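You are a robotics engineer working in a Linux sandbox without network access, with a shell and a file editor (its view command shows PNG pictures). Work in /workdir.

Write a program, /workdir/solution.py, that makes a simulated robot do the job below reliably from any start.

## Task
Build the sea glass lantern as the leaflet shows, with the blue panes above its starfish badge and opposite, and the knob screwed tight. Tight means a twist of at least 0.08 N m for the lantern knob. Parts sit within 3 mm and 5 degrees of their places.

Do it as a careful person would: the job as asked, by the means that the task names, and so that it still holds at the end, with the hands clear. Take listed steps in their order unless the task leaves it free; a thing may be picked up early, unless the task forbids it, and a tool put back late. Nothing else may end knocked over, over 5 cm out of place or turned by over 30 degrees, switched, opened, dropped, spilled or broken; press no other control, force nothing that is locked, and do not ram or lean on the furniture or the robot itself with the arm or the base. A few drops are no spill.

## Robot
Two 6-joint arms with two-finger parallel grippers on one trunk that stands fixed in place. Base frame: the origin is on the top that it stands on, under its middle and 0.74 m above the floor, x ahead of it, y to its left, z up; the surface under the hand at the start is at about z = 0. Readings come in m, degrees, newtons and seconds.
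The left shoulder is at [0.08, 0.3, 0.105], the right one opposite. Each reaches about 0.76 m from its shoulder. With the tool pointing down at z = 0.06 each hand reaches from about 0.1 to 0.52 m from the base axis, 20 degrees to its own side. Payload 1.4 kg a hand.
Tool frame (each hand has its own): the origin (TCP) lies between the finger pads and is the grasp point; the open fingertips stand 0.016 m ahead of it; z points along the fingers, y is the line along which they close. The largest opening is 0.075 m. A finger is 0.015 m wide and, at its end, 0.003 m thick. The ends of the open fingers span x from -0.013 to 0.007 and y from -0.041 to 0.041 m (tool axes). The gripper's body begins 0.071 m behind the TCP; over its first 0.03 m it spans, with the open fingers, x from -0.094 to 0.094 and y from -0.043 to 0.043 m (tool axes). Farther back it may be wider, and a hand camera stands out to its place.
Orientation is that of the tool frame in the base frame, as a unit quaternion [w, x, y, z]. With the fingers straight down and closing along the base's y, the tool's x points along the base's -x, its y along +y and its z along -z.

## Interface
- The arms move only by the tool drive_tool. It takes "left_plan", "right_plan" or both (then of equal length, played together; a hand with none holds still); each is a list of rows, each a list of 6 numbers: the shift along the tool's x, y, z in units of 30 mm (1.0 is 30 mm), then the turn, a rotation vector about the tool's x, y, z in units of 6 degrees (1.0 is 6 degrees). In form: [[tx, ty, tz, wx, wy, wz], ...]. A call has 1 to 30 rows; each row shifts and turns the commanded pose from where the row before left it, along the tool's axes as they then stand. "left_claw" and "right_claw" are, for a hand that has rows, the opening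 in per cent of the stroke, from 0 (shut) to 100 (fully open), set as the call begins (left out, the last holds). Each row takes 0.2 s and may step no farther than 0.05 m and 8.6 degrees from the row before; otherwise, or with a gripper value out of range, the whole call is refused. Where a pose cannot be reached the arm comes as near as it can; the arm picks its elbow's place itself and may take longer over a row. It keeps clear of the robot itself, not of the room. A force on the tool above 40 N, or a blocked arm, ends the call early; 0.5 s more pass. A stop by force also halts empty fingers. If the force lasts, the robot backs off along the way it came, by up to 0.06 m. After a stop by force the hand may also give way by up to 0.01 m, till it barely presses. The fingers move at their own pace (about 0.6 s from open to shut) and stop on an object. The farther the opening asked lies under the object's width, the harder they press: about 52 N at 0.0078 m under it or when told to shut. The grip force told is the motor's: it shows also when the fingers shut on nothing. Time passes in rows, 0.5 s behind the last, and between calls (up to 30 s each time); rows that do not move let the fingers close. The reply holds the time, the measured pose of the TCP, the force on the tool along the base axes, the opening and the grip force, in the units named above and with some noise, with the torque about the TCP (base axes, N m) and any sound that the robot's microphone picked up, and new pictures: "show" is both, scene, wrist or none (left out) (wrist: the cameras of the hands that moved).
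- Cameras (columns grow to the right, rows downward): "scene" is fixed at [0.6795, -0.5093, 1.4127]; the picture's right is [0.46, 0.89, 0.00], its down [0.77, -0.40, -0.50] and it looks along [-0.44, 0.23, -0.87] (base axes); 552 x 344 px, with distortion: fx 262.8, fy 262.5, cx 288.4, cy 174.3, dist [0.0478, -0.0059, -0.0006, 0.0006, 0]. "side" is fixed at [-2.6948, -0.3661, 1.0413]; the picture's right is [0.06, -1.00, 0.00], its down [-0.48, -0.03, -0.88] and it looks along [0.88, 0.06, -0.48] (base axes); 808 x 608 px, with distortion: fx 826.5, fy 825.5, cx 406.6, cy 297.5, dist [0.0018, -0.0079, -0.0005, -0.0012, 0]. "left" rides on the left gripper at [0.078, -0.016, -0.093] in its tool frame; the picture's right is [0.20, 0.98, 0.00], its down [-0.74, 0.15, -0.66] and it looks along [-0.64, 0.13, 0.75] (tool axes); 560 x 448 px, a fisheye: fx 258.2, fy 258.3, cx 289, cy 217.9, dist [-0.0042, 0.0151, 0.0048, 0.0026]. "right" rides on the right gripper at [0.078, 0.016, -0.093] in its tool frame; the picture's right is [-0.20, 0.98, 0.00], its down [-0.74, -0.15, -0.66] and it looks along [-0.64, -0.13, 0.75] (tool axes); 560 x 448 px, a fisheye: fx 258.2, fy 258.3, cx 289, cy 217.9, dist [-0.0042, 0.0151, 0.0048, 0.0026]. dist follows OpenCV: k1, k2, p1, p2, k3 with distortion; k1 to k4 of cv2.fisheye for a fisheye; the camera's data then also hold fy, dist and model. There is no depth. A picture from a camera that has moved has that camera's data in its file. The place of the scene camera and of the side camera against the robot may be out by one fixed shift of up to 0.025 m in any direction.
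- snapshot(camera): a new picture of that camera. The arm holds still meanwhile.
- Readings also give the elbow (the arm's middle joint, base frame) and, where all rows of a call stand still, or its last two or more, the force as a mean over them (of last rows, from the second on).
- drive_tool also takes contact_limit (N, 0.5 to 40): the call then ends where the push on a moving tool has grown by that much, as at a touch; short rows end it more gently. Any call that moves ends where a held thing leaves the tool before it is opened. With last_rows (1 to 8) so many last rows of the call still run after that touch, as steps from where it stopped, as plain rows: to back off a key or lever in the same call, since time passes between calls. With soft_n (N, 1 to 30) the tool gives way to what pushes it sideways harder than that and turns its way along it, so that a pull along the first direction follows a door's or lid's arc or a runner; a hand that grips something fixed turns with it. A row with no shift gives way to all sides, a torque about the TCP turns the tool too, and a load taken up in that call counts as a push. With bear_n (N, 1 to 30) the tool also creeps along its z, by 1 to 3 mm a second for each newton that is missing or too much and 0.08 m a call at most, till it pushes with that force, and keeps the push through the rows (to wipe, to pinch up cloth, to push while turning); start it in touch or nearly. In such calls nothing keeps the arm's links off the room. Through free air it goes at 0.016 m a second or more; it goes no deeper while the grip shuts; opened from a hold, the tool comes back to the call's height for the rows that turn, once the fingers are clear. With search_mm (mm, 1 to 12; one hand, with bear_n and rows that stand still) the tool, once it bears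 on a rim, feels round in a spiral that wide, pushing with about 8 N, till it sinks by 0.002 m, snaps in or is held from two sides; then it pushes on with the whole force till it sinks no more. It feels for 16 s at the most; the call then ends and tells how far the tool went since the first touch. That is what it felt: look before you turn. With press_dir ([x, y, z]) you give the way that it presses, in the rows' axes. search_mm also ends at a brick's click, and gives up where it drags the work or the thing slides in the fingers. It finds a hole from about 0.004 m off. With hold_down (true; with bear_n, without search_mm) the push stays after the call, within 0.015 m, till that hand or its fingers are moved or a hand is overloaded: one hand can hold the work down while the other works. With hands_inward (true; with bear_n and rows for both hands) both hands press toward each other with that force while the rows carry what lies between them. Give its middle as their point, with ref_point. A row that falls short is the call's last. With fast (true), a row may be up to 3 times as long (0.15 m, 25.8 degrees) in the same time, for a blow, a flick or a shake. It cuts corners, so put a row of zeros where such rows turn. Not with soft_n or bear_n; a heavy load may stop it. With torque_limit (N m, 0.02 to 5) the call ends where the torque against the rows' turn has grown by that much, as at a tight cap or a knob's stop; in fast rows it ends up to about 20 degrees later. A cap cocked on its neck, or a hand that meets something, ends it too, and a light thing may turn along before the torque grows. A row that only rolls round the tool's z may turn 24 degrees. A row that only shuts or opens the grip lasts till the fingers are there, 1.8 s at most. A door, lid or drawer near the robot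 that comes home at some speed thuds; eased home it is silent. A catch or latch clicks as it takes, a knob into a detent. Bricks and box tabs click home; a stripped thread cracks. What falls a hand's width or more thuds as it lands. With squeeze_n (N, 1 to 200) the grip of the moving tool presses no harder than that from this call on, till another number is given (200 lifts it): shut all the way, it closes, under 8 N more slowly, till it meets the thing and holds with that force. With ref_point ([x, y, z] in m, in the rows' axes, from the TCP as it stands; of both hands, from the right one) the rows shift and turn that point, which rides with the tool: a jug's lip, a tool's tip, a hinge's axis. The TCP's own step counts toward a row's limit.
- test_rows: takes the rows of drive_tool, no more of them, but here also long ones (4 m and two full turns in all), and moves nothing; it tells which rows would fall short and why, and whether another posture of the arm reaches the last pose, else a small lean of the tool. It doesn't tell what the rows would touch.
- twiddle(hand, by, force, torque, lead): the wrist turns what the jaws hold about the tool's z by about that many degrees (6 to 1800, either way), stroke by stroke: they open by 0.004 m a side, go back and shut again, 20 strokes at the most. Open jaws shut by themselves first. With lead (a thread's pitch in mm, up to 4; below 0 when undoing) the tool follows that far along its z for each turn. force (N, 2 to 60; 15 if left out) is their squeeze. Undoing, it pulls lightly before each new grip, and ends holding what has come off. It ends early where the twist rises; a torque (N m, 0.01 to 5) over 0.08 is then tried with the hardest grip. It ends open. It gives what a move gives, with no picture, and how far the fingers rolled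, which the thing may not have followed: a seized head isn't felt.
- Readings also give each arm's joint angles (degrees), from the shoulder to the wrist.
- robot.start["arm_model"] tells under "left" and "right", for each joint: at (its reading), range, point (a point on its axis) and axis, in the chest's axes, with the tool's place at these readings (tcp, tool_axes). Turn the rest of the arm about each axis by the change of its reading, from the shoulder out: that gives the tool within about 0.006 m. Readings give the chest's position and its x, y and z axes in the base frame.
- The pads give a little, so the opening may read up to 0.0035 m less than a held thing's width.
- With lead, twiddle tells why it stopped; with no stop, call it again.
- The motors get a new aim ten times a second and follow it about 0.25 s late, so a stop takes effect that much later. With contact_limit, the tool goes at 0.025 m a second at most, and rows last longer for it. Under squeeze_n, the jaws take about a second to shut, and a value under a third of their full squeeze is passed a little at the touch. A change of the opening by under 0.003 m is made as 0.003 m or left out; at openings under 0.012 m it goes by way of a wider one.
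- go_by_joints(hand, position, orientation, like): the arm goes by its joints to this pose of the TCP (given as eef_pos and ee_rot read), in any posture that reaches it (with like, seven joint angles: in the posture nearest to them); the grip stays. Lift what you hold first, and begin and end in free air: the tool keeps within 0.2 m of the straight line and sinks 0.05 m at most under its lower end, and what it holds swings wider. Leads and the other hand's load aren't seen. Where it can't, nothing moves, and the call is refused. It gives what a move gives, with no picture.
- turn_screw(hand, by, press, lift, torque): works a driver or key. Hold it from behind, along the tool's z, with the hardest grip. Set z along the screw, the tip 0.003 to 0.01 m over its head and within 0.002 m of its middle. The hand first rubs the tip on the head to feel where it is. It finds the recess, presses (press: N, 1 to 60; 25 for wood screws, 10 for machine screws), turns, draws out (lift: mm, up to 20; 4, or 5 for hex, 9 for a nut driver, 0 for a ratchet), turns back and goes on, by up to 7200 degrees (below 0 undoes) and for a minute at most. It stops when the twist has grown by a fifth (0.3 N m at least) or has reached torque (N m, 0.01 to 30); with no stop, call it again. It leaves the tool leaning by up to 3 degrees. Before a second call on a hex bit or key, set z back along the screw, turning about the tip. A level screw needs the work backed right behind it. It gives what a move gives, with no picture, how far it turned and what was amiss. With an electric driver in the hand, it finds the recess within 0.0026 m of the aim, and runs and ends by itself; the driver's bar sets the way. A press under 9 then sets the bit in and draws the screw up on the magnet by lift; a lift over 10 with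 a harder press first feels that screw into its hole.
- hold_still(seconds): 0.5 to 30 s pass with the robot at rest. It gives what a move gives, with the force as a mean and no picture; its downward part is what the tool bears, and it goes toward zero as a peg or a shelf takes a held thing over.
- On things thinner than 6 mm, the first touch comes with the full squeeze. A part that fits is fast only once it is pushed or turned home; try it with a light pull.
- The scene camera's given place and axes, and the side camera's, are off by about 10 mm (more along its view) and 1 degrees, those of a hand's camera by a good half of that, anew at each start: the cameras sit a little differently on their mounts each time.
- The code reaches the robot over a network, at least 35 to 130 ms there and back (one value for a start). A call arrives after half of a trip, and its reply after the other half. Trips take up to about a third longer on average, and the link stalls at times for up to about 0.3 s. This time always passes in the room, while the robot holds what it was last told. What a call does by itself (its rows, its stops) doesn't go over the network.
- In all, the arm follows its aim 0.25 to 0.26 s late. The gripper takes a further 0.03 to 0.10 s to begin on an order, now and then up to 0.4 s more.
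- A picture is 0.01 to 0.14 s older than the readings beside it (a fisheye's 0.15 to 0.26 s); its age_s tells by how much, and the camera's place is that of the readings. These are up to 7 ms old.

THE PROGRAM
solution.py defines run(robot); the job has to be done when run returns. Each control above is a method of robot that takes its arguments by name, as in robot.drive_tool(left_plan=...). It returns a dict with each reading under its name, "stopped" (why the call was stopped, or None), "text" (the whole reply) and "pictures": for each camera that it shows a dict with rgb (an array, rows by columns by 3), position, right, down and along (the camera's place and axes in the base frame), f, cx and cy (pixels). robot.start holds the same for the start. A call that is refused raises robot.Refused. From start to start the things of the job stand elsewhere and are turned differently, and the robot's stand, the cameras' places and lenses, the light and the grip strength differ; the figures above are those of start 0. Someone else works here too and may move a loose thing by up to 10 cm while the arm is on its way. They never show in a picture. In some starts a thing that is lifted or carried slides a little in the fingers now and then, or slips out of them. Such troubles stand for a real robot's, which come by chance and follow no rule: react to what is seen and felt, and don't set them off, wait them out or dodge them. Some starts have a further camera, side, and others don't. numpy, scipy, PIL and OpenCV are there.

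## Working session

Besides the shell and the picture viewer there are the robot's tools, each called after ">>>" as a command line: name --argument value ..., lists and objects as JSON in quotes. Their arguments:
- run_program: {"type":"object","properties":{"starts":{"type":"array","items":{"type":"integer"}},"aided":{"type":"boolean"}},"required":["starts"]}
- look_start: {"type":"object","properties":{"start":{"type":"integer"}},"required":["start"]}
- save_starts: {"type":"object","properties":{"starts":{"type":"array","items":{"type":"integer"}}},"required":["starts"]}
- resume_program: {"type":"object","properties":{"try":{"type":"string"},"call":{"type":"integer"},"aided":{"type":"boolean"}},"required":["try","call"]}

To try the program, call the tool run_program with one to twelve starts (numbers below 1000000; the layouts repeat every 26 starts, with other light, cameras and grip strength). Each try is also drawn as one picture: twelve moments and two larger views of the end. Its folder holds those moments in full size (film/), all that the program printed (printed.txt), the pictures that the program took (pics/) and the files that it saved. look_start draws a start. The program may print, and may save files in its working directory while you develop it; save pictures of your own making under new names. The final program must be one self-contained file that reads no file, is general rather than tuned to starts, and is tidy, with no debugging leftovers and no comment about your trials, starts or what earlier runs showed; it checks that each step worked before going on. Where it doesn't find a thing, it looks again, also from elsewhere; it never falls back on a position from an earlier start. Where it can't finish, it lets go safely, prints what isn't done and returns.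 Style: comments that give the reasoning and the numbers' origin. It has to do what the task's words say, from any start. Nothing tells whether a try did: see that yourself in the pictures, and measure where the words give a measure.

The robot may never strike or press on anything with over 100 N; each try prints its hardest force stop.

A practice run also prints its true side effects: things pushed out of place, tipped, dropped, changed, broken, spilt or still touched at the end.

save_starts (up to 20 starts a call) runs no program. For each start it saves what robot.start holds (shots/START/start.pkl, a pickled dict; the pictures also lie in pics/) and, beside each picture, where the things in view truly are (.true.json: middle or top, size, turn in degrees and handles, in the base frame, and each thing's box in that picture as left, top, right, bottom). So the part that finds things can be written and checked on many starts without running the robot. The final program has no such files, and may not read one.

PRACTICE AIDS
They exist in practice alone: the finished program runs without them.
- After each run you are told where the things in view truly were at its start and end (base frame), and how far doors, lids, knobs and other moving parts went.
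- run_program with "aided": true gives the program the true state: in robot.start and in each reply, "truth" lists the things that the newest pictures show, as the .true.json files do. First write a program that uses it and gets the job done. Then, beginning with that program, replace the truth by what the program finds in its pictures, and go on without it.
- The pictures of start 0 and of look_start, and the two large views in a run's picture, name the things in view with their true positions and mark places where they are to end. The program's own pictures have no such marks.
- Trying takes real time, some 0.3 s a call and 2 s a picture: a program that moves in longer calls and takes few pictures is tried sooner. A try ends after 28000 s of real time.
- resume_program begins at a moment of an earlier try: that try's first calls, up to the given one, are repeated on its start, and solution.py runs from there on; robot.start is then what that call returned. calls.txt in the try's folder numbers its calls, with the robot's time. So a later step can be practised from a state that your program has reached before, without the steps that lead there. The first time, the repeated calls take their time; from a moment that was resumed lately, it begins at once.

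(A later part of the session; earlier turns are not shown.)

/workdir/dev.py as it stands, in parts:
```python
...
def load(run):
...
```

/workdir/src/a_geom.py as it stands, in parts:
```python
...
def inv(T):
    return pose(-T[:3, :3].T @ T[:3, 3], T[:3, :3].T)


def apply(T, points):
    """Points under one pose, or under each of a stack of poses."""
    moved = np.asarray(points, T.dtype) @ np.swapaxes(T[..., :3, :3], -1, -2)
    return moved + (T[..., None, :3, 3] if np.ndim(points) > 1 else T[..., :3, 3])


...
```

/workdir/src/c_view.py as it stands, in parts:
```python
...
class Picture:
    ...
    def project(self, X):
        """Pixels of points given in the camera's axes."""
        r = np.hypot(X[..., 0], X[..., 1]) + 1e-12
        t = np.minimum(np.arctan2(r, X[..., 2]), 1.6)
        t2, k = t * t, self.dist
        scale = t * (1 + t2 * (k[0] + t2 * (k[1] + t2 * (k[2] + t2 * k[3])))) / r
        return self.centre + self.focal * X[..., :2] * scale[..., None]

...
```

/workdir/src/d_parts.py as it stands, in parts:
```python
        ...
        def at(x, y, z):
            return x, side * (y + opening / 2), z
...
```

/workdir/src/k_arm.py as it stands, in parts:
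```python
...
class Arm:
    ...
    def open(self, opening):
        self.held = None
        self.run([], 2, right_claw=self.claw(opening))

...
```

```bash
cd /workdir; cat src/i_world.py; tail -70 runs/029_start157/log.txt | cut -c1-220
```

```text
# ----------------------------------------------------------------------------------------------
# The world as the right hand's camera shows it. The fixed cameras are too far off to help: a
# pixel of theirs is 3 to 5 mm, and the fits have 0.2 mm of play.
# ----------------------------------------------------------------------------------------------

def camera_pose(data):
    axes = np.transpose([data["right"], data["down"], data["along"]])
    return pose(data["position"], Rotation.from_matrix(axes).as_matrix())


def slack(thing, shift_mm, turn_deg):
    """The covariance of a shift, and of a turn about the thing's middle."""
    A = adjoint(shift(*thing.shape.middle))
    return A @ spread(shift_mm, turn_deg) @ A.T


def sliding(thing, shift_mm, turn_deg):
    """The same for a thing that stays flat on the table."""
    return slack(thing, np.array([shift_mm, shift_mm, 0]), np.array([0, 0, turn_deg]))


def in_pads(thing, shift_mm, turn_deg):
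    """The covariance of a held thing's shift and turn, given in the hand's axes at the pads."""
    A = adjoint(inv(thing.local) @ shift(z=6 * MM))
    return A @ spread(shift_mm, turn_deg) @ A.T


class Shot:
    """A picture, with the joint angles and the hand's shape that go with it."""

    def __init__(self, picture, q, hand):
        self.picture, self.q, self.hand = picture, q, hand


class World:
    def __init__(self, start):
        self.belief = Belief()
        self.chain = Chain(start, "right")
        self.tool = Tool(self.belief, self.chain, self.chain.read(start))
        data = start["pictures"]["right"]
        mount = inv(reading_pose(start, "right")) @ camera_pose(data)
        self.camera = Thing(self.belief, "camera", None, self.tool, mount,
                            spread(np.array([3.5, 5, 5]), 0.45))
        self.hand = Thing(self.belief, "hand", None, self.tool, cov=spread(0.1, 0.3))
        self.things = []
        self.floors = []                # (thing, half sizes, height) of tops that things stand on
        self.white = (1.03, 1.0, 0.92)  # warm room light, till the base's top tells better
        self.note(start)
        # The fingers show in every picture, and tell how the camera sits on its mount.
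        self.track(self.hand, self.shot(start))

    def note(self, reply):
        self.tool.stand_at(self.chain.read(reply))
        self.hand.shape = hand_shape(round(reply["right_grip_width"] / MM, 1))

    def shot(self, reply):
        return Shot(Picture(reply["pictures"]["right"]), self.tool.q, self.hand.shape)

    def add(self, name, shape, *where):
        self.things.append(Thing(self.belief, name, shape, *where))
        return self.things[-1]

    def riders(self, thing):
        return [other for other in self.things
                if other.parent is thing or (other.parent and other.parent.parent is thing)]

    def whole(self, thing):
        """The shape of a thing together with all that rides on it."""
        if not self.riders(thing):
            return thing.shape
        shape = Shape(period=360, rough=thing.shape.rough)
        for member in (thing, *self.riders(thing)):
            shape.include(member.shape, inv(thing.pose()) @ member.pose())
        return shape.finish()

    def carriers(self, thing):
        """The base or the board on which a thing rides, in a list that may be empty."""
        while thing is not None and thing.shape.loose:
            thing = thing.parent
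        return [] if thing is None else [thing]

    def jostle(self, thing):
        """The base and the boards slide under a push of a few newtons on what they carry."""
        for carrier in self.carriers(thing):
            carrier.loosen(sliding(carrier, 0.8, 0.6))

    def lose(self, thing):
        """Takes a thing off the map till it is found again."""
        thing.hand_over(None)
        if thing in self.things:
            self.things.remove(thing)

    # Following things that are known.

    def standing(self, back, shot, but):
        """The shapes that may hide the things in `but`, with their poses in the camera's axes."""
        hand = inv(self.camera.local) @ self.hand.local
        return [(shot.hand, hand)] * (self.hand not in but) + [
            (thing.shape, hand @ thing.local if thing.parent is self.hand else back @ thing.pose())
            for thing in self.things if thing not in but]

    def track(self, thing, shot, budged=None, whole=None):
        """Learns from the edges of the thing, or of the whole that it carries, in a picture. It is
        also tried that the thing has budged, by about this covariance or far more; that is
        believed only if it fits clearly better."""
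        T, H = self.belief.relation(self.camera, thing)
        cov = H @ self.belief.cov @ H.T
        others = self.standing(inv(self.camera.pose()), shot, [thing] + self.riders(thing) * bool(whole))
        fit, leeway = Fit(shot.picture, whole or thing.shape, T, cov, others), 0
        if fit.seen < 8 or not thing.shape.loose and fit.lever() < 2:
            budged = None       # too little shows to tell
        for scale in () if budged is None else (1, 6):
            wide = Fit(shot.picture, thing.shape, T, cov + scale * budged, others)
            debug_wide(thing, fit, wide, scale)
            if wide.match > max(0.7, fit.match) and wide.score > 1.05 * fit.score + 4:
                fit, leeway = wide, scale * budged
            if fit.match > 0.75:
                break
        thing.loosen(leeway)
        if fit.seen > 8 and fit.match > 0.55:
            fit.teach(self.belief, H)
        thing.fit = fit

    def observe(self, shot, doubted=()):
        """Follows all things, the best known first, as they pin down the camera for the rest.
        A held thing can only slide along the pads, and turn between them."""
        def doubt(thing):
            H = self.belief.relation(self.camera, thing)[1]
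            return thing in last, np.trace((H @ self.belief.cov @ H.T)[3:, 3:]) * thing.shape.rough

        last = [member for thing in doubted for member in (thing, *self.riders(thing))]
        for thing in sorted(self.things, key=doubt):
            budged = None
            if thing.parent is self.hand:
                budged = in_pads(thing, (3, 0.1, 3), (0.2, 5, 0.2))
            elif thing in doubted:
                budged = slack(thing, 4, 5) if thing.shape.loose else sliding(thing, 4, 3)
            self.track(thing, shot, budged)

    def replay(self, things, shots, whole=None):
        """Follows these things through earlier pictures."""
        now = self.tool.q
        for shot in shots:
            self.tool.stand_at(shot.q)
            for thing in things:
                self.track(thing, shot, whole=whole)
        self.tool.stand_at(now)

    # Finding things.

    def floor(self, points):
        """The height of the table, board or base under each point."""
        height = np.zeros(len(points))
        for thing, half, top in self.floors:
            inside = (np.abs(apply(inv(thing.pose()), points)[:, :2]) < half).all(1)
            height[inside] = top
        return height

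    def view(self, shot, sought, lowest=BOARD):
        """Known things are masked out, but for the tops up to a height (mm)."""
        flat = [thing for thing, _, top in self.floors if top <= lowest * MM]
        tool = self.tool.pose_at(shot.q)
        covers = [(thing.shape, tool @ thing.local if thing.parent is self.hand else thing.pose())
                  for thing in self.things if thing not in sought + flat]
        return View(shot.picture, tool @ self.camera.local, self.white, covers + [(shot.hand, tool)])

    def leaning(self, shape, T, sought):
        """Whether a thing at this pose lies across a step or against another thing."""
        corners = apply(T, shape.corners)
        around = np.vstack([corners + 3 * MM * np.array([x, y, 0]) for x, y in CORNERS])
        if not shape.loose:
            return False
        return np.ptp(self.floor(around)) > 0 or any(
            thing.shape.distance(apply(inv(thing.pose()), corners + (0, 0, 2 * MM))).min() < 0
            for thing in self.things if thing not in sought and thing.shape.loose)

    def doubt(self, shape, T, sought, shift_mm):
        """The covariance of a pose that a search has given."""
        A = adjoint(inv(T) @ shift(*apply(T, shape.middle)))
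        turn = np.clip(0.25 / shape.radius, 2, 10)
        tilt = turn if self.leaning(shape, T, sought) else 2
        return A @ spread(shift_mm, np.array([tilt, tilt, turn])) @ A.T

    def seek(self, shape, shots, sought=(), near=None, guesses=(), least=0.55):
        """The pose at which the pictures show the shape, anywhere within the arm's reach or near
        a point, and the pictures in the order of how well they show it; None if they don't.
        `sought` are the known things that the shape stands for."""
        sought, step = list(sought), grid_step(shape)
        if near is None:
            x, y = np.meshgrid(np.arange(-0.1, 0.72, step), np.arange(-0.5, 0.6, step))
        else:
            x, y = np.meshgrid(*[np.arange(-0.13, 0.13, step)] * 2)
        grid = np.stack([x, y, 0 * x], 2) + (self.chain.points[0] if near is None else near)
        grid[..., 2] = shape.loose * self.floor(grid.reshape(-1, 3)).reshape(x.shape)

        def aslant(poses):
            return [min(20, 0.7 / shape.radius) if self.leaning(shape, T, sought) else 1.5
                    for T in poses]

        # A part that was known may have fallen on the base, which looks much like some parts.
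        searches = [(BOARD, least), (DECK, 0.75)][:2 if sought and shape.loose else 1]
        best, found = 1.0, None
        for lowest, needed in searches:
            views = [self.view(shot, sought, lowest) for shot in shots]
            for seed, score in search(views, shape, grid, aslant, guesses):
                cov = self.doubt(shape, seed, sought, 3 + shape.radius / (40 * MM))
                fits = [Fit(shot.picture, shape, view.back @ seed, cov,
                            self.standing(view.back, shot, sought))
                        for shot, view in zip(shots, views)]
                seen = np.array([fit.seen / np.linalg.norm(fit.pose[:3, 3]) for fit in fits])
                shown = seen * [fit.match for fit in fits]
                match = shown.sum() / (seen.sum() + 1e-9)
                # Some 40 per cent of the edge points find a step by chance.
                worth = score * match * sum(max(fit.score - 0.6 * fit.seen, 0) for fit in fits) ** 0.5
                debug("  seed", seed[:3, 3].round(3), "tilt %.0f colour %.2f match %.2f worth %.2f" % (angle_between(seed[:3, 2], EZ), score, match, worth))
                if match > needed and worth > best:
                    best, found = worth, (seed, [shots[k] for k in np.argsort(-shown)])
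        return found

    def settle(self, thing):
        """A thing that lies wholly on one top, nearly as it would rest there, does rest there."""
        T, shape = thing.pose(), thing.shape
        tilt = angle_between(T[:3, 2], EZ)
        rest = min(shape.tilts, key=lambda rest: abs(rest - tilt))
        if abs(tilt - rest) > 12 or self.leaning(shape, T, [thing]):
            return
        middle = apply(T, shape.middle)
        turn = spin(rest - tilt, unit(np.cross(EZ, T[:3, 2])))
        level = shift(*middle) @ turn @ shift(*-middle) @ T
        level[2, 3] -= apply(level, shape.corners)[:, 2].min()
        level[2, 3] += self.floor(middle[None])[0] if shape.loose else 0
        if abs(level[2, 3] - T[2, 3]) < 8 * MM + 0.2 * shape.radius:
            A = adjoint(inv(level) @ shift(*apply(level, shape.middle)))
            if rest % 180:      # on its side it may still roll, and its shape is known less well
                cov = A @ spread(np.array([500, 500, 0.6]), np.array([2, 2, 200])) @ A.T \
                    + spread(0, np.array([0, 0, 200 * (shape.period == 0)]))
            else:
                cov = A @ spread(np.array([500, 500, 0.2]), np.array([0.1, 0.1, 200])) @ A.T
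            thing.confine(None, level, cov)

    def place(self, thing, found):
        """Puts a thing where it was found, and refines that with the pictures that show it. The
        edges of a bare board are easily mistaken, so what it carries is first fitted with it."""
        T, shots = found
        if thing not in self.things:
            self.things.append(thing)
        thing.put(None, T, self.doubt(thing.shape, T, [thing], 4 + thing.shape.radius / (8 * MM)))
        if not thing.shape.loose:
            self.settle(thing)
        self.replay([thing], shots, self.whole(thing))
        self.replay(self.riders(thing), shots)

    def samples(self, thing, points, normal, shots):
        """The pixels at points of one of the thing's faces, in the pictures that show that face,
        and how well they agree with each colour."""
        rgb, colours = [], []
        for shot in shots:
            view = self.view(shot, [thing])
            T = view.back @ thing.pose()
            X = apply(T, points)
            seen = -unit(X) @ T[:3, :3] @ normal > 0.2
            for shape, place in self.standing(view.back, shot, [thing]):
                seen &= ~shape.hides(inv(place)[:3, 3], apply(inv(place), X), 2 * MM)
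            pixels = shot.picture.project(X[seen])
            pixels = pixels[shot.picture.at(shot.picture.valid, pixels) > 0]
            rgb.append(shot.picture.at(shot.picture.rgb, pixels))
            colours.append(shot.picture.at(view.colours, pixels))
        return np.vstack(rgb), dict(zip(COLOURS, np.vstack(colours).T))
  seed [ 0.22 -0.65  0.01] tilt 93 colour 0.13 match 0.44 worth 0.20
  seed [ 0.15 -0.72  0.01] tilt 90 colour 0.13 match 0.46 worth 0.24
  seed [ 0.39 -0.1   0.04] tilt 84 colour 0.17 match 0.51 worth 0.51
  seed [ 0.3  -0.17  0.05] tilt 96 colour 0.16 match 0.51 worth 0.47
  seed [ 0.27 -0.61  0.01] tilt 90 colour 0.15 match 0.43 worth 0.23
  seed [ 0.19 -0.69  0.01] tilt 88 colour 0.14 match 0.46 worth 0.26
  seed [ 0.39 -0.73  0.  ] tilt 91 colour 0.14 match 0.36 worth 0.22
  seed [ 0.21 -0.65  0.01] tilt 91 colour 0.13 match 0.42 worth 0.17
  #358 t818 rows 0 sync=1 F [-4.  2. -4.] w 41.8/0 dq [ 0.1  0.  -0.1  0.6  0.5 -0.5] 
  #359 t821 rows 13  F [2. 0. 3.] w 41.8/0 dq [-0.6  0.   0.1 -0.7 -1.  -1. ] 
   L162  base 0.83 leafl 1.00 roof 0.90 frame 0.97 board 0.52 board 0.96 post 0.88 post 0.91 post 0.73 candl 0.92 knob 0.97 holde 0.76 post 0.57
  #360 t822 rows 0 sync=1 F [ 2. -1.  2.] w 41.8/0 dq [-0.4 -0.1  0.1 -0.6 -0.8 -0.8] 
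  #361 t825 rows 11  F [ 1. -0.  2.] w 41.8/0 dq [ 0.2 -0.1  0.1  0.1  0.8  0.9] 
   L163  base 0.81 leafl 0.73 roof 0.88 frame 0.93 board 0.63 pane 0.74 pane 0.91 pane 1.00 pane 0.87 board 0.91 post 0.86 post 0.78 candl 0.95 knob 0.97 holde 0.82 post 0.35(1.4)
  seed [ 0.41 -0.31  0.03] tilt 108 colour 0.08 match 0.63 worth 0.36
  seed [ 0.41 -0.32  0.01] tilt 85 colour 0.07 match 0.62 worth 0.30
  seed [ 0.49 -0.4   0.01] tilt 81 colour 0.07 match 0.61 worth 0.30
  seed [ 0.47 -0.32  0.01] tilt 0 colour 0.06 match 0.41 worth 0.10
  seed [ 0.49 -0.25  0.03] tilt 96 colour 0.06 match 0.59 worth 0.25
  seed [ 0.52 -0.42  0.02] tilt 92 colour 0.06 match 0.59 worth 0.26
  seed [ 0.35 -0.24  0.09] tilt 1 colour 0.30 match 0.52 worth 1.05
  seed [ 0.33 -0.18  0.01] tilt 0 colour 0.30 match 0.43 worth 0.63
  seed [ 0.3  -0.2   0.05] tilt 97 colour 0.16 match 0.53 worth 0.51
  seed [ 0.39 -0.1   0.02] tilt 69 colour 0.15 match 0.52 worth 0.47
  seed [ 0.33 -0.18  0.04] tilt 19 colour 0.14 match 0.39 worth 0.18
  seed [ 0.4  -0.09  0.03] tilt 85 colour 0.14 match 0.45 worth 0.31
  seed [ 0.41 -0.22  0.03] tilt 84 colour 0.12 match 0.58 worth 0.45
  seed [ 0.35 -0.24  0.09] tilt 1 colour 0.30 match 0.52 worth 1.05
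  seed [ 0.33 -0.18  0.01] tilt 0 colour 0.30 match 0.43 worth 0.63
TROUBLE the post is not to be seen
  #362 t828 rows 2 right_c=56.0 F [1. 1. 0.] w 41.8/0 dq [ 0.2 -0.1  0.1  0.1  0.8  0.9] 
  #363 t829 rows 6  F [-1.  2. -3.] w 41.8/0 dq [-0.4 -0.2  0.4 -0.3  0.3  0. ] 
  #364 t830 rows 0 sync=1 F [-1.  3. -3.] w 41.8/0 dq [-0.3 -0.1  0.2 -0.3  0.3 -0. ] 
  #365 t834 rows 15  F [ 0. -1.  1.] w 41.8/0 dq [-0.1 -0.1  0.  -0.5 -0.5 -0.7] 
   L164  base 0.93 leafl 1.00 roof 0.82 frame 1.00 board 0.76 post 0.82 post 0.90 post 0.84 candl 0.88 knob 0.93 holde 0.83 post 0.14(1.2)
  #366 t835 rows 0 sync=1 F [ 2. -1.  1.] w 41.8/0 dq [-0.1 -0.1  0.  -0.5 -0.6 -0.6] 
  #367 t837 rows 9  F [1. 0. 1.] w 41.8/0 dq [-0.1  0.3 -0.3  0.7 -0.6  0.7] 
   L165  base 0.81 leafl 0.73 roof 0.79 frame 1.00 board 0.83 post 0.91 post 0.81 post 0.96 candl 0.89 knob 1.00 holde 0.84 post 0.28
  #368 t838 rows 0 sync=1 F [2. 1. 3.] w 41.8/0 dq [-0.1  0.3 -0.3  0.7 -0.6  0.6] 
  #369 t840 rows 8  F [-2. -0. -3.] w 41.8/0 dq [ 0.  -0.2  0.3 -0.7  0.4  0.6] 
   L166  base 0.85 leafl 0.99 roof 0.86 frame 0.97 board 0.53 board 0.94 post 0.93 post 0.89 post 0.75 candl 0.91 knob 0.93 holde 0.81 post 0.52
  #370 t841 rows 0 sync=1 F [-2.  1. -3.] w 41.8/0 dq [ 0.  -0.2  0.2 -0.7  0.4  0.6] 
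  #371 t844 rows 10  F [1. 0. 2.] w 41.8/0 dq [ 0.2  0.2 -0.3  0.6  0.9  0.7] 
   L167  base 0.84 leafl 0.75 roof 0.87 frame 0.93 board 0.67 pane 0.76 pane 0.90 pane 0.96 pane 0.88 board 0.94 post 0.84 post 0.82 candl 0.88 knob 0.98 holde 0.84 post 0.35
  seed [ 0.46 -0.36  0.  ] tilt 17 colour 0.08 match 0.55 worth 0.26
  seed [ 0.41 -0.32  0.03] tilt 109 colour 0.08 match 0.60 worth 0.32
  seed [ 0.41 -0.32  0.01] tilt 89 colour 0.07 match 0.61 worth 0.33
  seed [ 0.48 -0.4   0.01] tilt 88 colour 0.07 match 0.57 worth 0.26
  seed [ 0.53 -0.34  0.02] tilt 97 colour 0.06 match 0.46 worth 0.13
  seed [ 0.41 -0.32  0.02] tilt 23 colour 0.06 match 0.42 worth 0.12
  seed [ 0.35 -0.24  0.09] tilt 1 colour 0.30 match 0.56 worth 1.25
  seed [ 0.33 -0.18  0.01] tilt 0 colour 0.30 match 0.45 worth 0.71
  seed [ 0.4  -0.09  0.03] tilt 89 colour 0.16 match 0.48 worth 0.45
  seed [ 0.32 -0.18  0.04] tilt 96 colour 0.16 match 0.51 worth 0.47
  seed [ 0.38 -0.12  0.03] tilt 79 colour 0.14 match 0.50 worth 0.43
  seed [ 0.3  -0.2   0.05] tilt 97 colour 0.14 match 0.52 worth 0.44
  seed [ 0.46 -0.18  0.04] tilt 91 colour 0.13 match 0.54 worth 0.43
  seed [ 0.4  -0.08  0.01] tilt 93 colour 0.12 match 0.00 worth 0.00
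  seed [ 0.35 -0.24  0.09] tilt 1 colour 0.30 match 0.56 worth 1.25
  seed [ 0.33 -0.18  0.01] tilt 0 colour 0.30 match 0.45 worth 0.71
refind post moved 0.0 tilt 1
choose post cost 5.9 tilt 38 height 73 x -4 goal 1 [ 0.   -0.    1.    0.33 -0.18  0.01]
  #372 t847 rows 0 sync=1 F [ 1. -1.  2.] w 41.8/0 dq [ 0.2  0.2 -0.2  0.5  0.9  0.6] 
  #373 t850 rows 9 right_c=56.0 F [ 0. -0.  2.] w 41.8/0 dq [ 0.1 -0.1 -0.1  0.4 -0.7 -0.4] 
   L168  base 0.80 leafl 0.82 roof 0.84 frame 0.96 board 0.90 post 0.86 post 0.90 post 0.79 candl 0.94 knob 0.98 holde 0.89 post 0.52(4.9)
TROUBLE the post is not where it was
GAVE UP post: the post is not where it was 
  #374 t851 rows 0 sync=1 F [1. 1. 2.] w 41.8/0 dq [-0.2 -0.1  0.1  0.3 -0.7 -0.4] 
  #375 t853 rows 8  F [-2.  1. -2.] w 41.8/0 dq [ 0.1  0.1 -0.2 -0.2  0.5  0.5] 
   L169  base 0.74 leafl 0.72 roof 0.85 frame 0.99 board 0.98 board 0.92 post 0.81 post 0.76 post 0.89 candl 0.94 knob 0.97 holde 0.83 post 0.39(2.9)
```

```bash
cd /workdir; cat dev.py t43.py mont.py | head -120; cat src/z_debug.py
```

```text
import pickle,glob,os,json,sys,time
for f in sorted(glob.glob('/workdir/src/[a-y]_*.py')): exec(compile(open(f).read(),f,'exec'))
from mont import mont
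np.set_printoptions(precision=3,suppress=True,linewidth=190)
def load(run):
    log=pickle.load(open(f'{run}/log.pkl','rb'))
    files={c:sorted(glob.glob(f'{run}/pics/*_{c}.png'))[1:] for c in('left','right')}
    out=[];k={'left':0,'right':0}
    for l in log:
        for c,p in l['pics'].items():
            if c in k:
                f=files[c][k[c]];k[c]+=1
                out.append(dict(file=f,hand=c,meta={**p,'rgb':cv2.imread(f)[...,::-1]},l=l))
    return out
def start(s): return pickle.load(open(f'/workdir/shots/{s}/start.pkl','rb'))
def truth(s):
    th={}
    for k in (s%26,s%26+26):
      for f in glob.glob(f'/workdir/shots/{k}/pics/*.true.json'):
        for t in json.load(open(f))['things']: th[(t['name'],tuple(t['centre']))]=t
    th=list(th.values());names={t['name'] for t in th};dy=-0.07*(s%26 in(4,22))
    def add(n,c,y=-45): 
        if n not in names: th.append(dict(name=n,centre=c,yaw=y,tilt=0))
    add('lantern base',[0.398,-0.175+dy,0.019]);add('brass candle holder',[0.209,-0.063+dy,0.019])
    for n,k,x in(('lantern post board','lantern post',.096),('lantern pane board','mosaic pane',-.0745)):
        P=[t for t in th if t['name'].endswith(k)];c=np.mean([t['centre'] for t in P],0);y=P[0]['yaw']
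        add(n,list(c-x*np.array([np.cos(y*DEG),np.sin(y*DEG),0])),y)
    return th
def draw(pic,outs,scale=2):
    im=cv2.resize(pic.rgb[...,::-1].astype('u1'),None,fx=scale,fy=scale,interpolation=cv2.INTER_CUBIC)
    for o in outs:
        ms=getattr(o,'misses',None);o=getattr(o,'outline',o)
        if not hasattr(o,'pixels'): continue
        for k,p in enumerate(o.pixels):
            col=(0,0,255) if ms is None or not abs(ms[k])<1 else (0,255,0)
            cv2.circle(im,tuple(((p+0.5)*scale*16-8).astype(int)),16,col,-1,cv2.LINE_AA,4)
    return im
def debug(*a): print(*a)
def debug_call(*a): pass
def debug_look(*a): pass
def debug_trail(*a): pass
def debug_save(*a): pass
def debug_trail(*a): pass
def debug_save(*a): pass
class _Robot:
    class Refused(Exception): pass
def ck(path):
    class U(pickle.Unpickler):
        def persistent_load(self, k): return _Robot() if k == "robot" else globals()[k]
    return U(open(path, "rb")).load()[0]
def debug_miss(*a): pass
def debug_wide(*a): pass
"""offline boot of both boards from survey pictures; errors against truth, relative to the base"""
from t41 import *
import t41,dev
from multiprocessing import Pool
def one(run):
    s=int(run.split('start')[1])
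    for m in (t41,dev): m.debug=lambda *a:None
    try:
        w,k=boot(run);txt=run
        track=w.track;ms=[]
        def spy(thing,shot,budged=None,whole=None):
            track(thing,shot,budged,whole)
            if thing.fit.seen>8: ms.append((bool(whole),thing.fit.match))
        w.track=spy
        tr={t['name']:t for t in truth(s)}
        for name,racks,shape,seats in (('pane',PANE_RACKS,pane_shape('glass'),PANE_SEATS),('post',POST_RACKS,post_shape(),POST_SEATS)):
            ms.clear()
            parts=k.find_board(name,racks,shape,seats);T=k.racks[name].pose();t=tr[f'lantern {name} board']
            off=np.abs([to_twist(shift(z=-.047)@inv(S)@p.local@shift(z=.047))/np.repeat([MM,DEG],3) for S,p in zip(seats,parts)]).max(0)
            e=(T[:3,3]-t['centre'])[:2]-(k.base.pose()[:3,3]-tr['lantern base']['centre'])[:2]
            txt+='\n   %s err %s yaw %.1f off %s whole %s parts min %.2f med %.2f'%(name,e/MM,(heading(T[:3,0])-t['yaw']+180)%360-180,off,np.round([m for a,m in ms if a],2).tolist(),min(m for a,m in ms if not a),np.median([m for a,m in ms if not a]))
        return txt
    except Exception as e: return run+' '+repr(e)
if __name__=='__main__':
    for t in Pool(8).map(one,sys.argv[1:]): print(t)
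import sys,cv2,numpy as np
def mont(files,out,cols=3,scale=1.0,labels=True):
    ims=[cv2.imread(f) if isinstance(f,str) else f for f in files]
    ims=[cv2.resize(i,None,fx=scale,fy=scale,interpolation=cv2.INTER_AREA if scale<1 else cv2.INTER_CUBIC) for i in ims]
    h=max(i.shape[0] for i in ims); w=max(i.shape[1] for i in ims)
    rows=(len(ims)+cols-1)//cols
    M=np.zeros((rows*h,cols*w,3),np.uint8)
    for k,i in enumerate(ims):
        y,x=k//cols*h,k%cols*w
        M[y:y+i.shape[0],x:x+i.shape[1]]=i
        if labels and isinstance(files[k],str): cv2.putText(M,files[k][-28:],(x+3,y+14),0,0.45,(0,255,255),1)
    cv2.imwrite(out,M)
if __name__=='__main__':
    mont(sys.argv[4:],sys.argv[1],int(sys.argv[2]),float(sys.argv[3]))


import time as _time
np.set_printoptions(precision=2, suppress=True, linewidth=200)
_log = open("log.txt", "a")
_count = [0, 0]


def debug(*a):
    print(*a, file=_log, flush=True)


def debug_call(arm, rows, options):
    r = arm.reply
    _count[0] += 1
    print(_count[0], r["time"], *arm.tool.q.round(3), *arm.aim.round(3), *r.get("right_mean force", r["right_ft_force"]), *r["right_torque"], file=open("state.txt", "a"))
    text = [l for l in r["text"].split("\n") if l and not l.startswith(("left_", "right_", "chest", "time", "right joints", "left joints", "stops so"))]
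    debug("  #%d t%.0f rows %d" % (_count[0], r["time"], len(rows)), " ".join("%s=%s" % (k[:7], v if not isinstance(v, float) else round(v, 1)) for k, v in options.items() if k not in ("show", "press_dir")),
          "F", np.array(r.get("right_mean force", r["right_ft_force"])).round(0), "w %.1f/%.0f" % (r["right_grip_width"] * 1e3, r["right_gripper_force"]), "dq", (arm.tool.q - arm.aim).round(1), " | ".join(dict.fromkeys(text))[:130])


def debug_look(arm, shot):
    _count[1] += 1
    im = cv2.resize(shot.picture.rgb[..., ::-1].astype("u1"), None, fx=2, fy=2, interpolation=cv2.INTER_CUBIC)
    line = ""
    for t in arm.world.things:
        f = t.fit
        if f.seen > 8:
            line += " %s %.2f" % (t.name.split()[-1][:5], f.match) + ("(%.1f)" % (np.linalg.norm(f.step[:3]) * 1e3) if np.linalg.norm(f.step[:3]) > 0.001 else "")
        if hasattr(f, "outline"):
            for p, m in zip(f.outline.pixels, f.misses):
                cv2.circle(im, tuple(((p + 0.5) * 32 - 8).astype(int)), 16, (0, 255, 0) if abs(m) < 1 else (0, 0, 255), -1, cv2.LINE_AA, 4)
    cv2.imwrite("L%03d.jpg" % _count[1], im)
    debug("   L%d" % _count[1], line)
    import pickle
    pickle.dump(dict(call=_count[0], q=shot.q, camera=arm.world.camera.pose(), mount=arm.world.camera.local, opening=arm.opening, truth=arm.reply.get("truth"),
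                     data={k: (np.asarray(v, "u1") if k == "rgb" else v) for k, v in arm.reply["pictures"]["right"].items()},
                     things=[(t.name, t.pose()) for t in arm.world.things]), open("L%03d.pkl" % _count[1], "wb"))


def debug_trail(arm, move, pace):
    print(_count[0], pace, *move.round(2), *(arm.tool.q - arm.aim).round(3), *arm.tool.q.round(1), *(arm.lead - arm.droop).round(3), file=open("trail.txt", "a"))


def debug_save(job, name):
    import pickle
    class P(pickle.Pickler):
        def persistent_id(self, o):
            if o is job.arm.robot:
                return "robot"
            if isinstance(o, type) and globals().get(o.__name__) is o and o.__module__ == __name__:
                return o.__name__
        def reducer_override(self, o):
            if not isinstance(o, type) and type(o).__module__ == __name__ and not isinstance(o, Exception):
                return object.__new__, (type(o),), o.__dict__
            return NotImplemented
    P(open("ck_%s.pkl" % name, "wb")).dump((job, _count))
    debug("CHECKPOINT", name, "call", _count[0])


def debug_load(robot, path):
    import pickle
    class U(pickle.Unpickler):
        def persistent_load(self, k):
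            return robot if k == "robot" else globals()[k]
    job, _count[:] = U(open(path, "rb")).load()
    debug("RESUMED", path, "dq", job.world.chain.read(robot.start) - job.world.tool.q)
    return job


def debug_miss(tag, thing, seat):
    T, H = thing.belief.relation(seat.frame, thing)
    R = rotvec(T[:3, :3] @ seat.local[:3, :3].T) / DEG
    debug("ST", tag, (seat.miss(thing) / MM).round(1), R.round(1), "sd", (np.sqrt(np.diag(H @ thing.belief.cov @ H.T)) / MM)[:3].round(1))


def debug_wide(thing, fit, wide, scale):
    print(_count[1] + 1, thing.name.split()[-1], "held" if thing.parent is not None and thing.parent.name == "hand" else "free", scale, "seen %.0f match %.2f %.2f score %.1f %.1f" % (fit.seen, fit.match, wide.match, fit.score, wide.score),
          (to_twist(inv(fit.pose) @ wide.pose) / np.repeat([MM, DEG], 3)).round(1), "TAKEN" * bool(wide.match > max(0.7, fit.match) and wide.score > 1.05 * fit.score + 4), file=open("wide.txt", "a"))
```

```bash
cd /workdir; grep -n "CHECKPOINT\|TROUBLE\|refind\|choose\|   L" runs/029_start157/log.txt | cut -c1-150 | sed -n 50,110p; python - <<'E'
from dev import *
X=np.array([[0.229,-0.276,0.009]])
for k in range(55,100):
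    d=pickle.load(open('runs/029_start157/L%03d.pkl'%k,'rb'))
    P=Picture(d['data']);x=apply(inv(d['camera']),X);px=P.project(x)[0]
    print(k,d['q'].round(0),px.round(0),'dist %.2f'%np.linalg.norm(x),P.at(P.valid,px[None]))
E
```

```text
272:CHECKPOINT 3 call 90
273:choose post cost 10.6 tilt 56 height 111 x -5 goal 1 [ 0.   -0.    1.    0.4  -0.11  0.01]
275:choose post cost 10.6 tilt 56 height 111 x -5 goal 1 [ 0.   -0.    1.    0.4  -0.11  0.01]
278:   L39  board 0.78 post 0.89 post 0.88 post 0.91(2.5)
280:   L40  board 0.77(1.3) post 0.87 post 0.88 post 0.91(1.8)
285:   L41  board 0.86 post 0.87 post 0.88(1.4) post 0.94(2.0)
289:   L42  base 1.00 leafl 0.74(1.3) roof 0.92(1.3) frame 0.98(1.5) board 0.92 pane 0.93 board 0.85(1.3) post 0.93(4.0) post 0.99 candl 0.85 holde 0.
293:   L43  base 1.00 leafl 0.83(1.2) roof 0.91 frame 0.92 board 0.82 pane 1.00 post 0.85 post 0.98 candl 0.85 holde 0.97
308:   L44  base 0.83 leafl 0.84 roof 0.91 frame 0.90 board 0.71 pane 1.00 post 0.92 post 0.99 candl 0.78 holde 0.89
312:   L45  base 0.85 leafl 0.78 roof 0.93 frame 0.98 board 0.74 pane 0.93 pane 0.97 board 0.95(1.1) post 0.92(1.9) post 0.98 candl 0.90 holde 0.85
314:CHECKPOINT 4 call 108
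315:choose post cost 6.2 tilt 46 height 72 x -4 goal 1 [ 0.   -0.    1.    0.4  -0.25  0.01]
317:choose post cost 6.2 tilt 46 height 72 x -4 goal 1 [ 0.   -0.    1.    0.4  -0.25  0.01]
320:   L46  board 0.79 post 0.72 post 0.90
322:   L47  board 0.72 post 0.93 post 0.89
327:   L48  board 0.82 post 0.84 post 0.90
331:   L49  base 0.87 leafl 0.76 roof 0.89(1.1) frame 0.95(2.0) board 0.60 pane 0.89 pane 0.95 board 0.92(1.3) post 0.99 post 0.90 post 0.84 post 0.76
335:   L50  base 0.88 leafl 0.78 roof 0.86 frame 0.93 board 0.61 pane 0.84 pane 0.96 board 0.89 post 0.93 post 0.91 post 0.94 post 0.74 candl 0.86 kno
346:   L51  base 0.83 leafl 0.69 roof 0.90 frame 0.97 board 0.65 pane 0.85 pane 0.96 board 0.85 post 0.89 post 0.88 post 0.94 post 0.75 candl 0.77 kno
350:   L52  base 0.82 leafl 0.77 roof 0.85(1.0) frame 0.98 board 0.70 pane 0.93 pane 0.99 pane 0.96 board 0.79 post 0.95 post 0.89(1.9) post 0.94 post
352:CHECKPOINT 5 call 124
354:choose post cost 5.5 tilt 38 height 73 x -4 goal 1 [ 0.   -0.    1.    0.33 -0.18  0.01]
357:   L53  board 0.72(1.0) post 0.89(1.8)
359:   L54  board 0.78(1.7) post 0.96(1.6)
364:   L55  board 0.87(1.6) post 0.93(1.8)
370:TROUBLE the post slipped out of the fingers
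375:   L56  base 0.94 leafl 0.93 roof 0.89 frame 1.00 board 0.92 board 0.70(1.7) post 0.78(1.7) post 0.77 post 0.87 candl 0.89 knob 0.99 holde 0.87
378:   L57  base 0.82 leafl 0.84 roof 0.89 frame 0.94 board 0.65 pane 0.79 pane 0.87 pane 0.94 pane 0.89 board 0.89(1.2) post 0.79 post 0.83 post 0.78
381:   L58  base 0.80 leafl 1.00 roof 0.86 frame 1.00(1.6) board 0.59 board 0.93 post 0.89 post 0.85 post 0.78 candl 0.90 knob 0.96 holde 0.79
384:   L59  base 0.80 leafl 0.75 roof 0.89 frame 0.94 board 0.63 pane 0.82 pane 0.86 pane 0.98 pane 0.89 board 0.90 post 0.78 post 0.85 post 0.73 cand
403:   L60  base 0.81 leafl 0.68 roof 0.85 frame 0.98(1.2) board 1.00 board 0.92 post 0.80 post 0.78 post 0.85 candl 0.92 knob 1.00 holde 0.85
406:   L61  base 0.82 leafl 0.69 roof 0.79 frame 0.95 board 0.63 pane 0.97 pane 0.90 pane 0.87 pane 0.81 board 0.93 post 0.91 post 0.71 post 0.76 cand
409:   L62  base 0.76 leafl 0.68 roof 0.91 frame 0.98 board 0.70 pane 0.83 pane 0.82 pane 0.84 pane 0.98 board 0.84 post 0.88 post 0.79 post 0.93 cand
412:   L63  base 0.88 leafl 0.68 roof 0.92 frame 0.98 board 0.58 pane 0.96 pane 0.97 board 0.91 post 0.83 post 0.85 post 0.92 candl 0.92 knob 0.96 hol
415:   L64  base 0.85 leafl 0.96(1.3) roof 0.91 frame 1.00(1.3) board 0.71 board 0.93 post 0.84 post 0.87 post 0.77 candl 0.94 knob 0.98 holde 0.85
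418:   L65  base 0.74 leafl 0.88 roof 0.81 board 0.88 post 0.78 post 0.82 candl 0.91 knob 0.97 holde 0.70
433:   L66  base 0.84 leafl 0.83 roof 0.87 frame 1.00(1.0) board 0.61 board 0.96 post 0.93 post 0.92 post 0.82 candl 0.92 knob 0.94 holde 0.78
436:   L67  base 0.82 leafl 0.71 roof 0.86 frame 0.93 board 0.68 pane 0.78 pane 0.87 pane 0.98 pane 0.88 board 0.93 post 0.83 post 0.86 post 0.77 cand
455:   L68  roof 0.81(1.9) board 0.84 knob 1.00
458:   L69  base 0.78(1.4) leafl 0.94 roof 0.87 board 0.86 post 0.89 post 0.83 post 0.79 candl 0.98 knob 0.95 holde 0.74
461:   L70  base 0.77 leafl 0.85(1.4) frame 0.96(1.3) board 0.67 pane 0.84 pane 0.90 pane 0.78 post 0.81 post 0.84 candl 0.89 holde 0.91
464:   L71  base 0.80 leafl 0.80 frame 0.94 board 0.50 pane 1.00 pane 0.88 pane 0.92 pane 0.97 board 0.92 post 0.80 post 0.85 candl 0.95 holde 0.81
467:   L72  roof 0.77 board 0.90
482:   L73  base 0.82 leafl 0.80 roof 0.88 frame 1.00(1.2) board 0.58 board 0.96 post 0.88 post 0.84 post 0.77 candl 0.87 knob 0.98 holde 0.77
485:   L74  base 0.79 leafl 0.73 roof 0.87 frame 0.94 board 0.66 pane 0.81 pane 0.88 pane 0.96 pane 0.88 board 0.90 post 0.81 post 0.85 post 0.83 cand
502:TROUBLE the post is not to be seen
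506:   L75  base 0.95 leafl 1.00 roof 0.91 frame 0.99 board 0.93 board 0.77 post 0.81 post 0.84 post 0.87 candl 0.94 knob 0.98 holde 0.84
509:   L76  base 0.81 leafl 0.77 roof 0.87 frame 0.95 board 0.63 pane 0.80 pane 0.79 pane 0.91 pane 0.88 board 0.90 post 0.79 post 0.84 post 0.77 cand
512:   L77  base 0.82 leafl 0.94 roof 0.87 frame 0.97 board 0.59 board 0.93 post 0.88 post 0.91 post 0.79 candl 0.94 knob 0.94 holde 0.77
515:   L78  base 0.81 leafl 0.71 roof 0.87 frame 0.93 board 0.67 pane 0.80 pane 0.88 pane 0.92 pane 0.88 board 0.90 post 0.85 post 0.84 post 0.69 cand
534:   L79  base 0.78 leafl 0.72 roof 0.88 frame 0.97(1.1) board 1.00 board 0.94 post 0.77 post 0.80 post 0.83 candl 0.87 knob 0.97 holde 0.81
537:   L80  base 0.82 leafl 0.70 roof 0.77 frame 0.96(1.2) board 0.63 pane 0.95 pane 0.85 pane 0.88 pane 0.84 board 0.95 post 0.89 post 0.88 post 0.77
540:   L81  base 0.79 leafl 0.68 roof 0.92 frame 0.96 board 0.69 pane 0.84 pane 0.83 pane 0.84 pane 1.00 board 0.86 post 0.86 post 0.83 post 0.93 cand
543:   L82  base 0.87 leafl 0.65 roof 0.92 frame 0.98 board 0.57 pane 0.79 pane 0.91 pane 0.96 board 0.91 post 0.84 post 0.88 post 0.89 candl 0.90 kno
546:   L83  base 0.86 leafl 0.95(1.0) roof 0.91 frame 1.00 board 0.73 board 0.94 post 0.82 post 0.81 post 0.85 candl 0.96 knob 0.98 holde 0.87
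549:   L84  base 0.79 leafl 0.84 roof 0.77 board 0.93 post 0.79 post 0.79 candl 0.94 knob 0.98 holde 0.69
564:   L85  base 0.83 leafl 1.00 roof 0.88 frame 1.00(1.6) board 0.57 board 0.94 post 0.93 post 0.86 post 0.81 candl 0.92 knob 0.96 holde 0.80
567:   L86  base 0.82 leafl 0.72 roof 0.87 frame 0.93 board 0.64 pane 0.78 pane 0.89 pane 0.94 pane 0.88 board 0.92 post 0.84 post 0.81 post 0.79 cand
586:   L87  roof 0.87(2.1) board 0.81 knob 0.96
589:   L88  base 0.78(1.7) leafl 0.90 roof 0.84 board 0.90 post 0.87 post 0.90 post 0.85 candl 1.00 knob 0.99 holde 0.78
592:   L89  base 0.78 leafl 0.57 frame 0.96(1.9) board 0.76 pane 0.80 pane 0.87 pane 0.79 post 0.79 post 0.89 candl 0.80 holde 0.91
55 [-13.  43.  54.  49. 107.  27.] [-142.  -89.] dist 0.32 [0]
56 [21. 13. 73. 80. 93. 21.] [133. -37.] dist 0.29 [0]
57 [  3.  -1.  94.  70.  62. -52.] [ 382. -102.] dist 0.23 [0]
58 [ 15. -16.  84.  82.  95.  14.] [220. -47.] dist 0.32 [0]
59 [-21. -24.  97.  81.  49. -51.] [298. -83.] dist 0.28 [0]
60 [-15. -11. 101.  78.  87.   1.] [337.   3.] dist 0.25 [1]
61 [25. -7. 98. 77. 87.  1.] [205.  22.] dist 0.26 [1]
62 [ 64. -11. 101.  79.  86.   0.] [102.  14.] dist 0.30 [1]
63 [42. -1. 88. 65. 86. 18.] [  4. -16.] dist 0.31 [0]
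64 [14. -1. 88. 65. 87.  1.] [ 181. -154.] dist 0.25 [0]
65 [ -8.  10.  77.  66.  89. -17.] [ 458. -251.] dist 0.27 [0]
66 [ 16. -15.  84.  83.  96.  15.] [221. -46.] dist 0.32 [0]
67 [-20. -25.  98.  81.  50. -50.] [297. -84.] dist 0.28 [0]
68 [-45.  -7.  93.  71.  88.   1.] [ 412. -183.] dist 0.29 [0]
69 [-4. -3. 91. 70. 85. 22.] [161. -55.] dist 0.26 [0]
70 [ 84. -15. 104.  80.  86.   1.] [67. -4.] dist 0.32 [0]
71 [64. -1. 88. 66. 86.  1.] [ -30. -168.] dist 0.32 [0]
72 [-25.  13.  73.  59.  88.   1.] [ 325. -310.] dist 0.30 [0]
73 [ 16. -15.  83.  84.  95.  15.] [221. -45.] dist 0.32 [0]
74 [-20. -25.  97.  81.  50. -50.] [297. -84.] dist 0.28 [0]
75 [20. 13. 73. 80. 92. 21.] [129. -40.] dist 0.29 [0]
76 [  4.  -1.  93.  70.  63. -51.] [ 382. -103.] dist 0.23 [0]
77 [ 15. -16.  84.  83.  95.  15.] [221. -45.] dist 0.32 [0]
78 [-20. -25.  98.  80.  50. -50.] [297. -84.] dist 0.28 [0]
79 [-15. -11. 101.  78.  87.   1.] [338.   7.] dist 0.26 [1]
80 [25. -7. 97. 78. 87.  0.] [204.  21.] dist 0.26 [1]
81 [ 64. -11. 101.  79.  86.   0.] [99. 16.] dist 0.30 [1]
82 [41. -1. 89. 65. 85. 18.] [  3. -14.] dist 0.31 [0]
83 [15. -1. 88. 65. 87.  1.] [ 178. -153.] dist 0.25 [0]
84 [ -8.  10.  75.  67.  89. -17.] [ 454. -254.] dist 0.28 [0]
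85 [ 16. -16.  84.  83.  95.  15.] [221. -47.] dist 0.32 [0]
86 [-20. -25.  97.  81.  50. -50.] [297. -85.] dist 0.28 [0]
87 [-45.  -7.  94.  71.  88.   1.] [ 413. -184.] dist 0.28 [0]
88 [-4. -3. 91. 70. 85. 22.] [161. -54.] dist 0.26 [0]
89 [ 84. -15. 104.  79.  86.   0.] [68. -7.] dist 0.32 [0]
90 [64. -1. 88. 65. 86.  1.] [ -35. -171.] dist 0.32 [0]
91 [-25.  13.  72.  60.  88.   1.] [ 321. -310.] dist 0.30 [0]
92 [ 15. -15.  83.  83.  95.  14.] [220. -47.] dist 0.32 [0]
93 [-20. -25.  98.  81.  49. -50.] [294. -84.] dist 0.28 [0]
94 [  4. -43. 127.  45.  78.  -6.] [ 212. -127.] dist 0.20 [0]
95 [21. 13. 74. 80. 92. 21.] [132. -36.] dist 0.29 [0]
96 [ 52.  10.  90.  83. 131.  94.] [101. 107.] dist 0.31 [1]
97 [ 15. -15.  84.  84.  95.  15.] [226. -42.] dist 0.32 [0]
98 [-20. -25.  98.  81.  50. -50.] [294. -84.] dist 0.28 [0]
99 [-15. -11. 101.  78.  87.   1.] [338.   6.] dist 0.25 [1]
```

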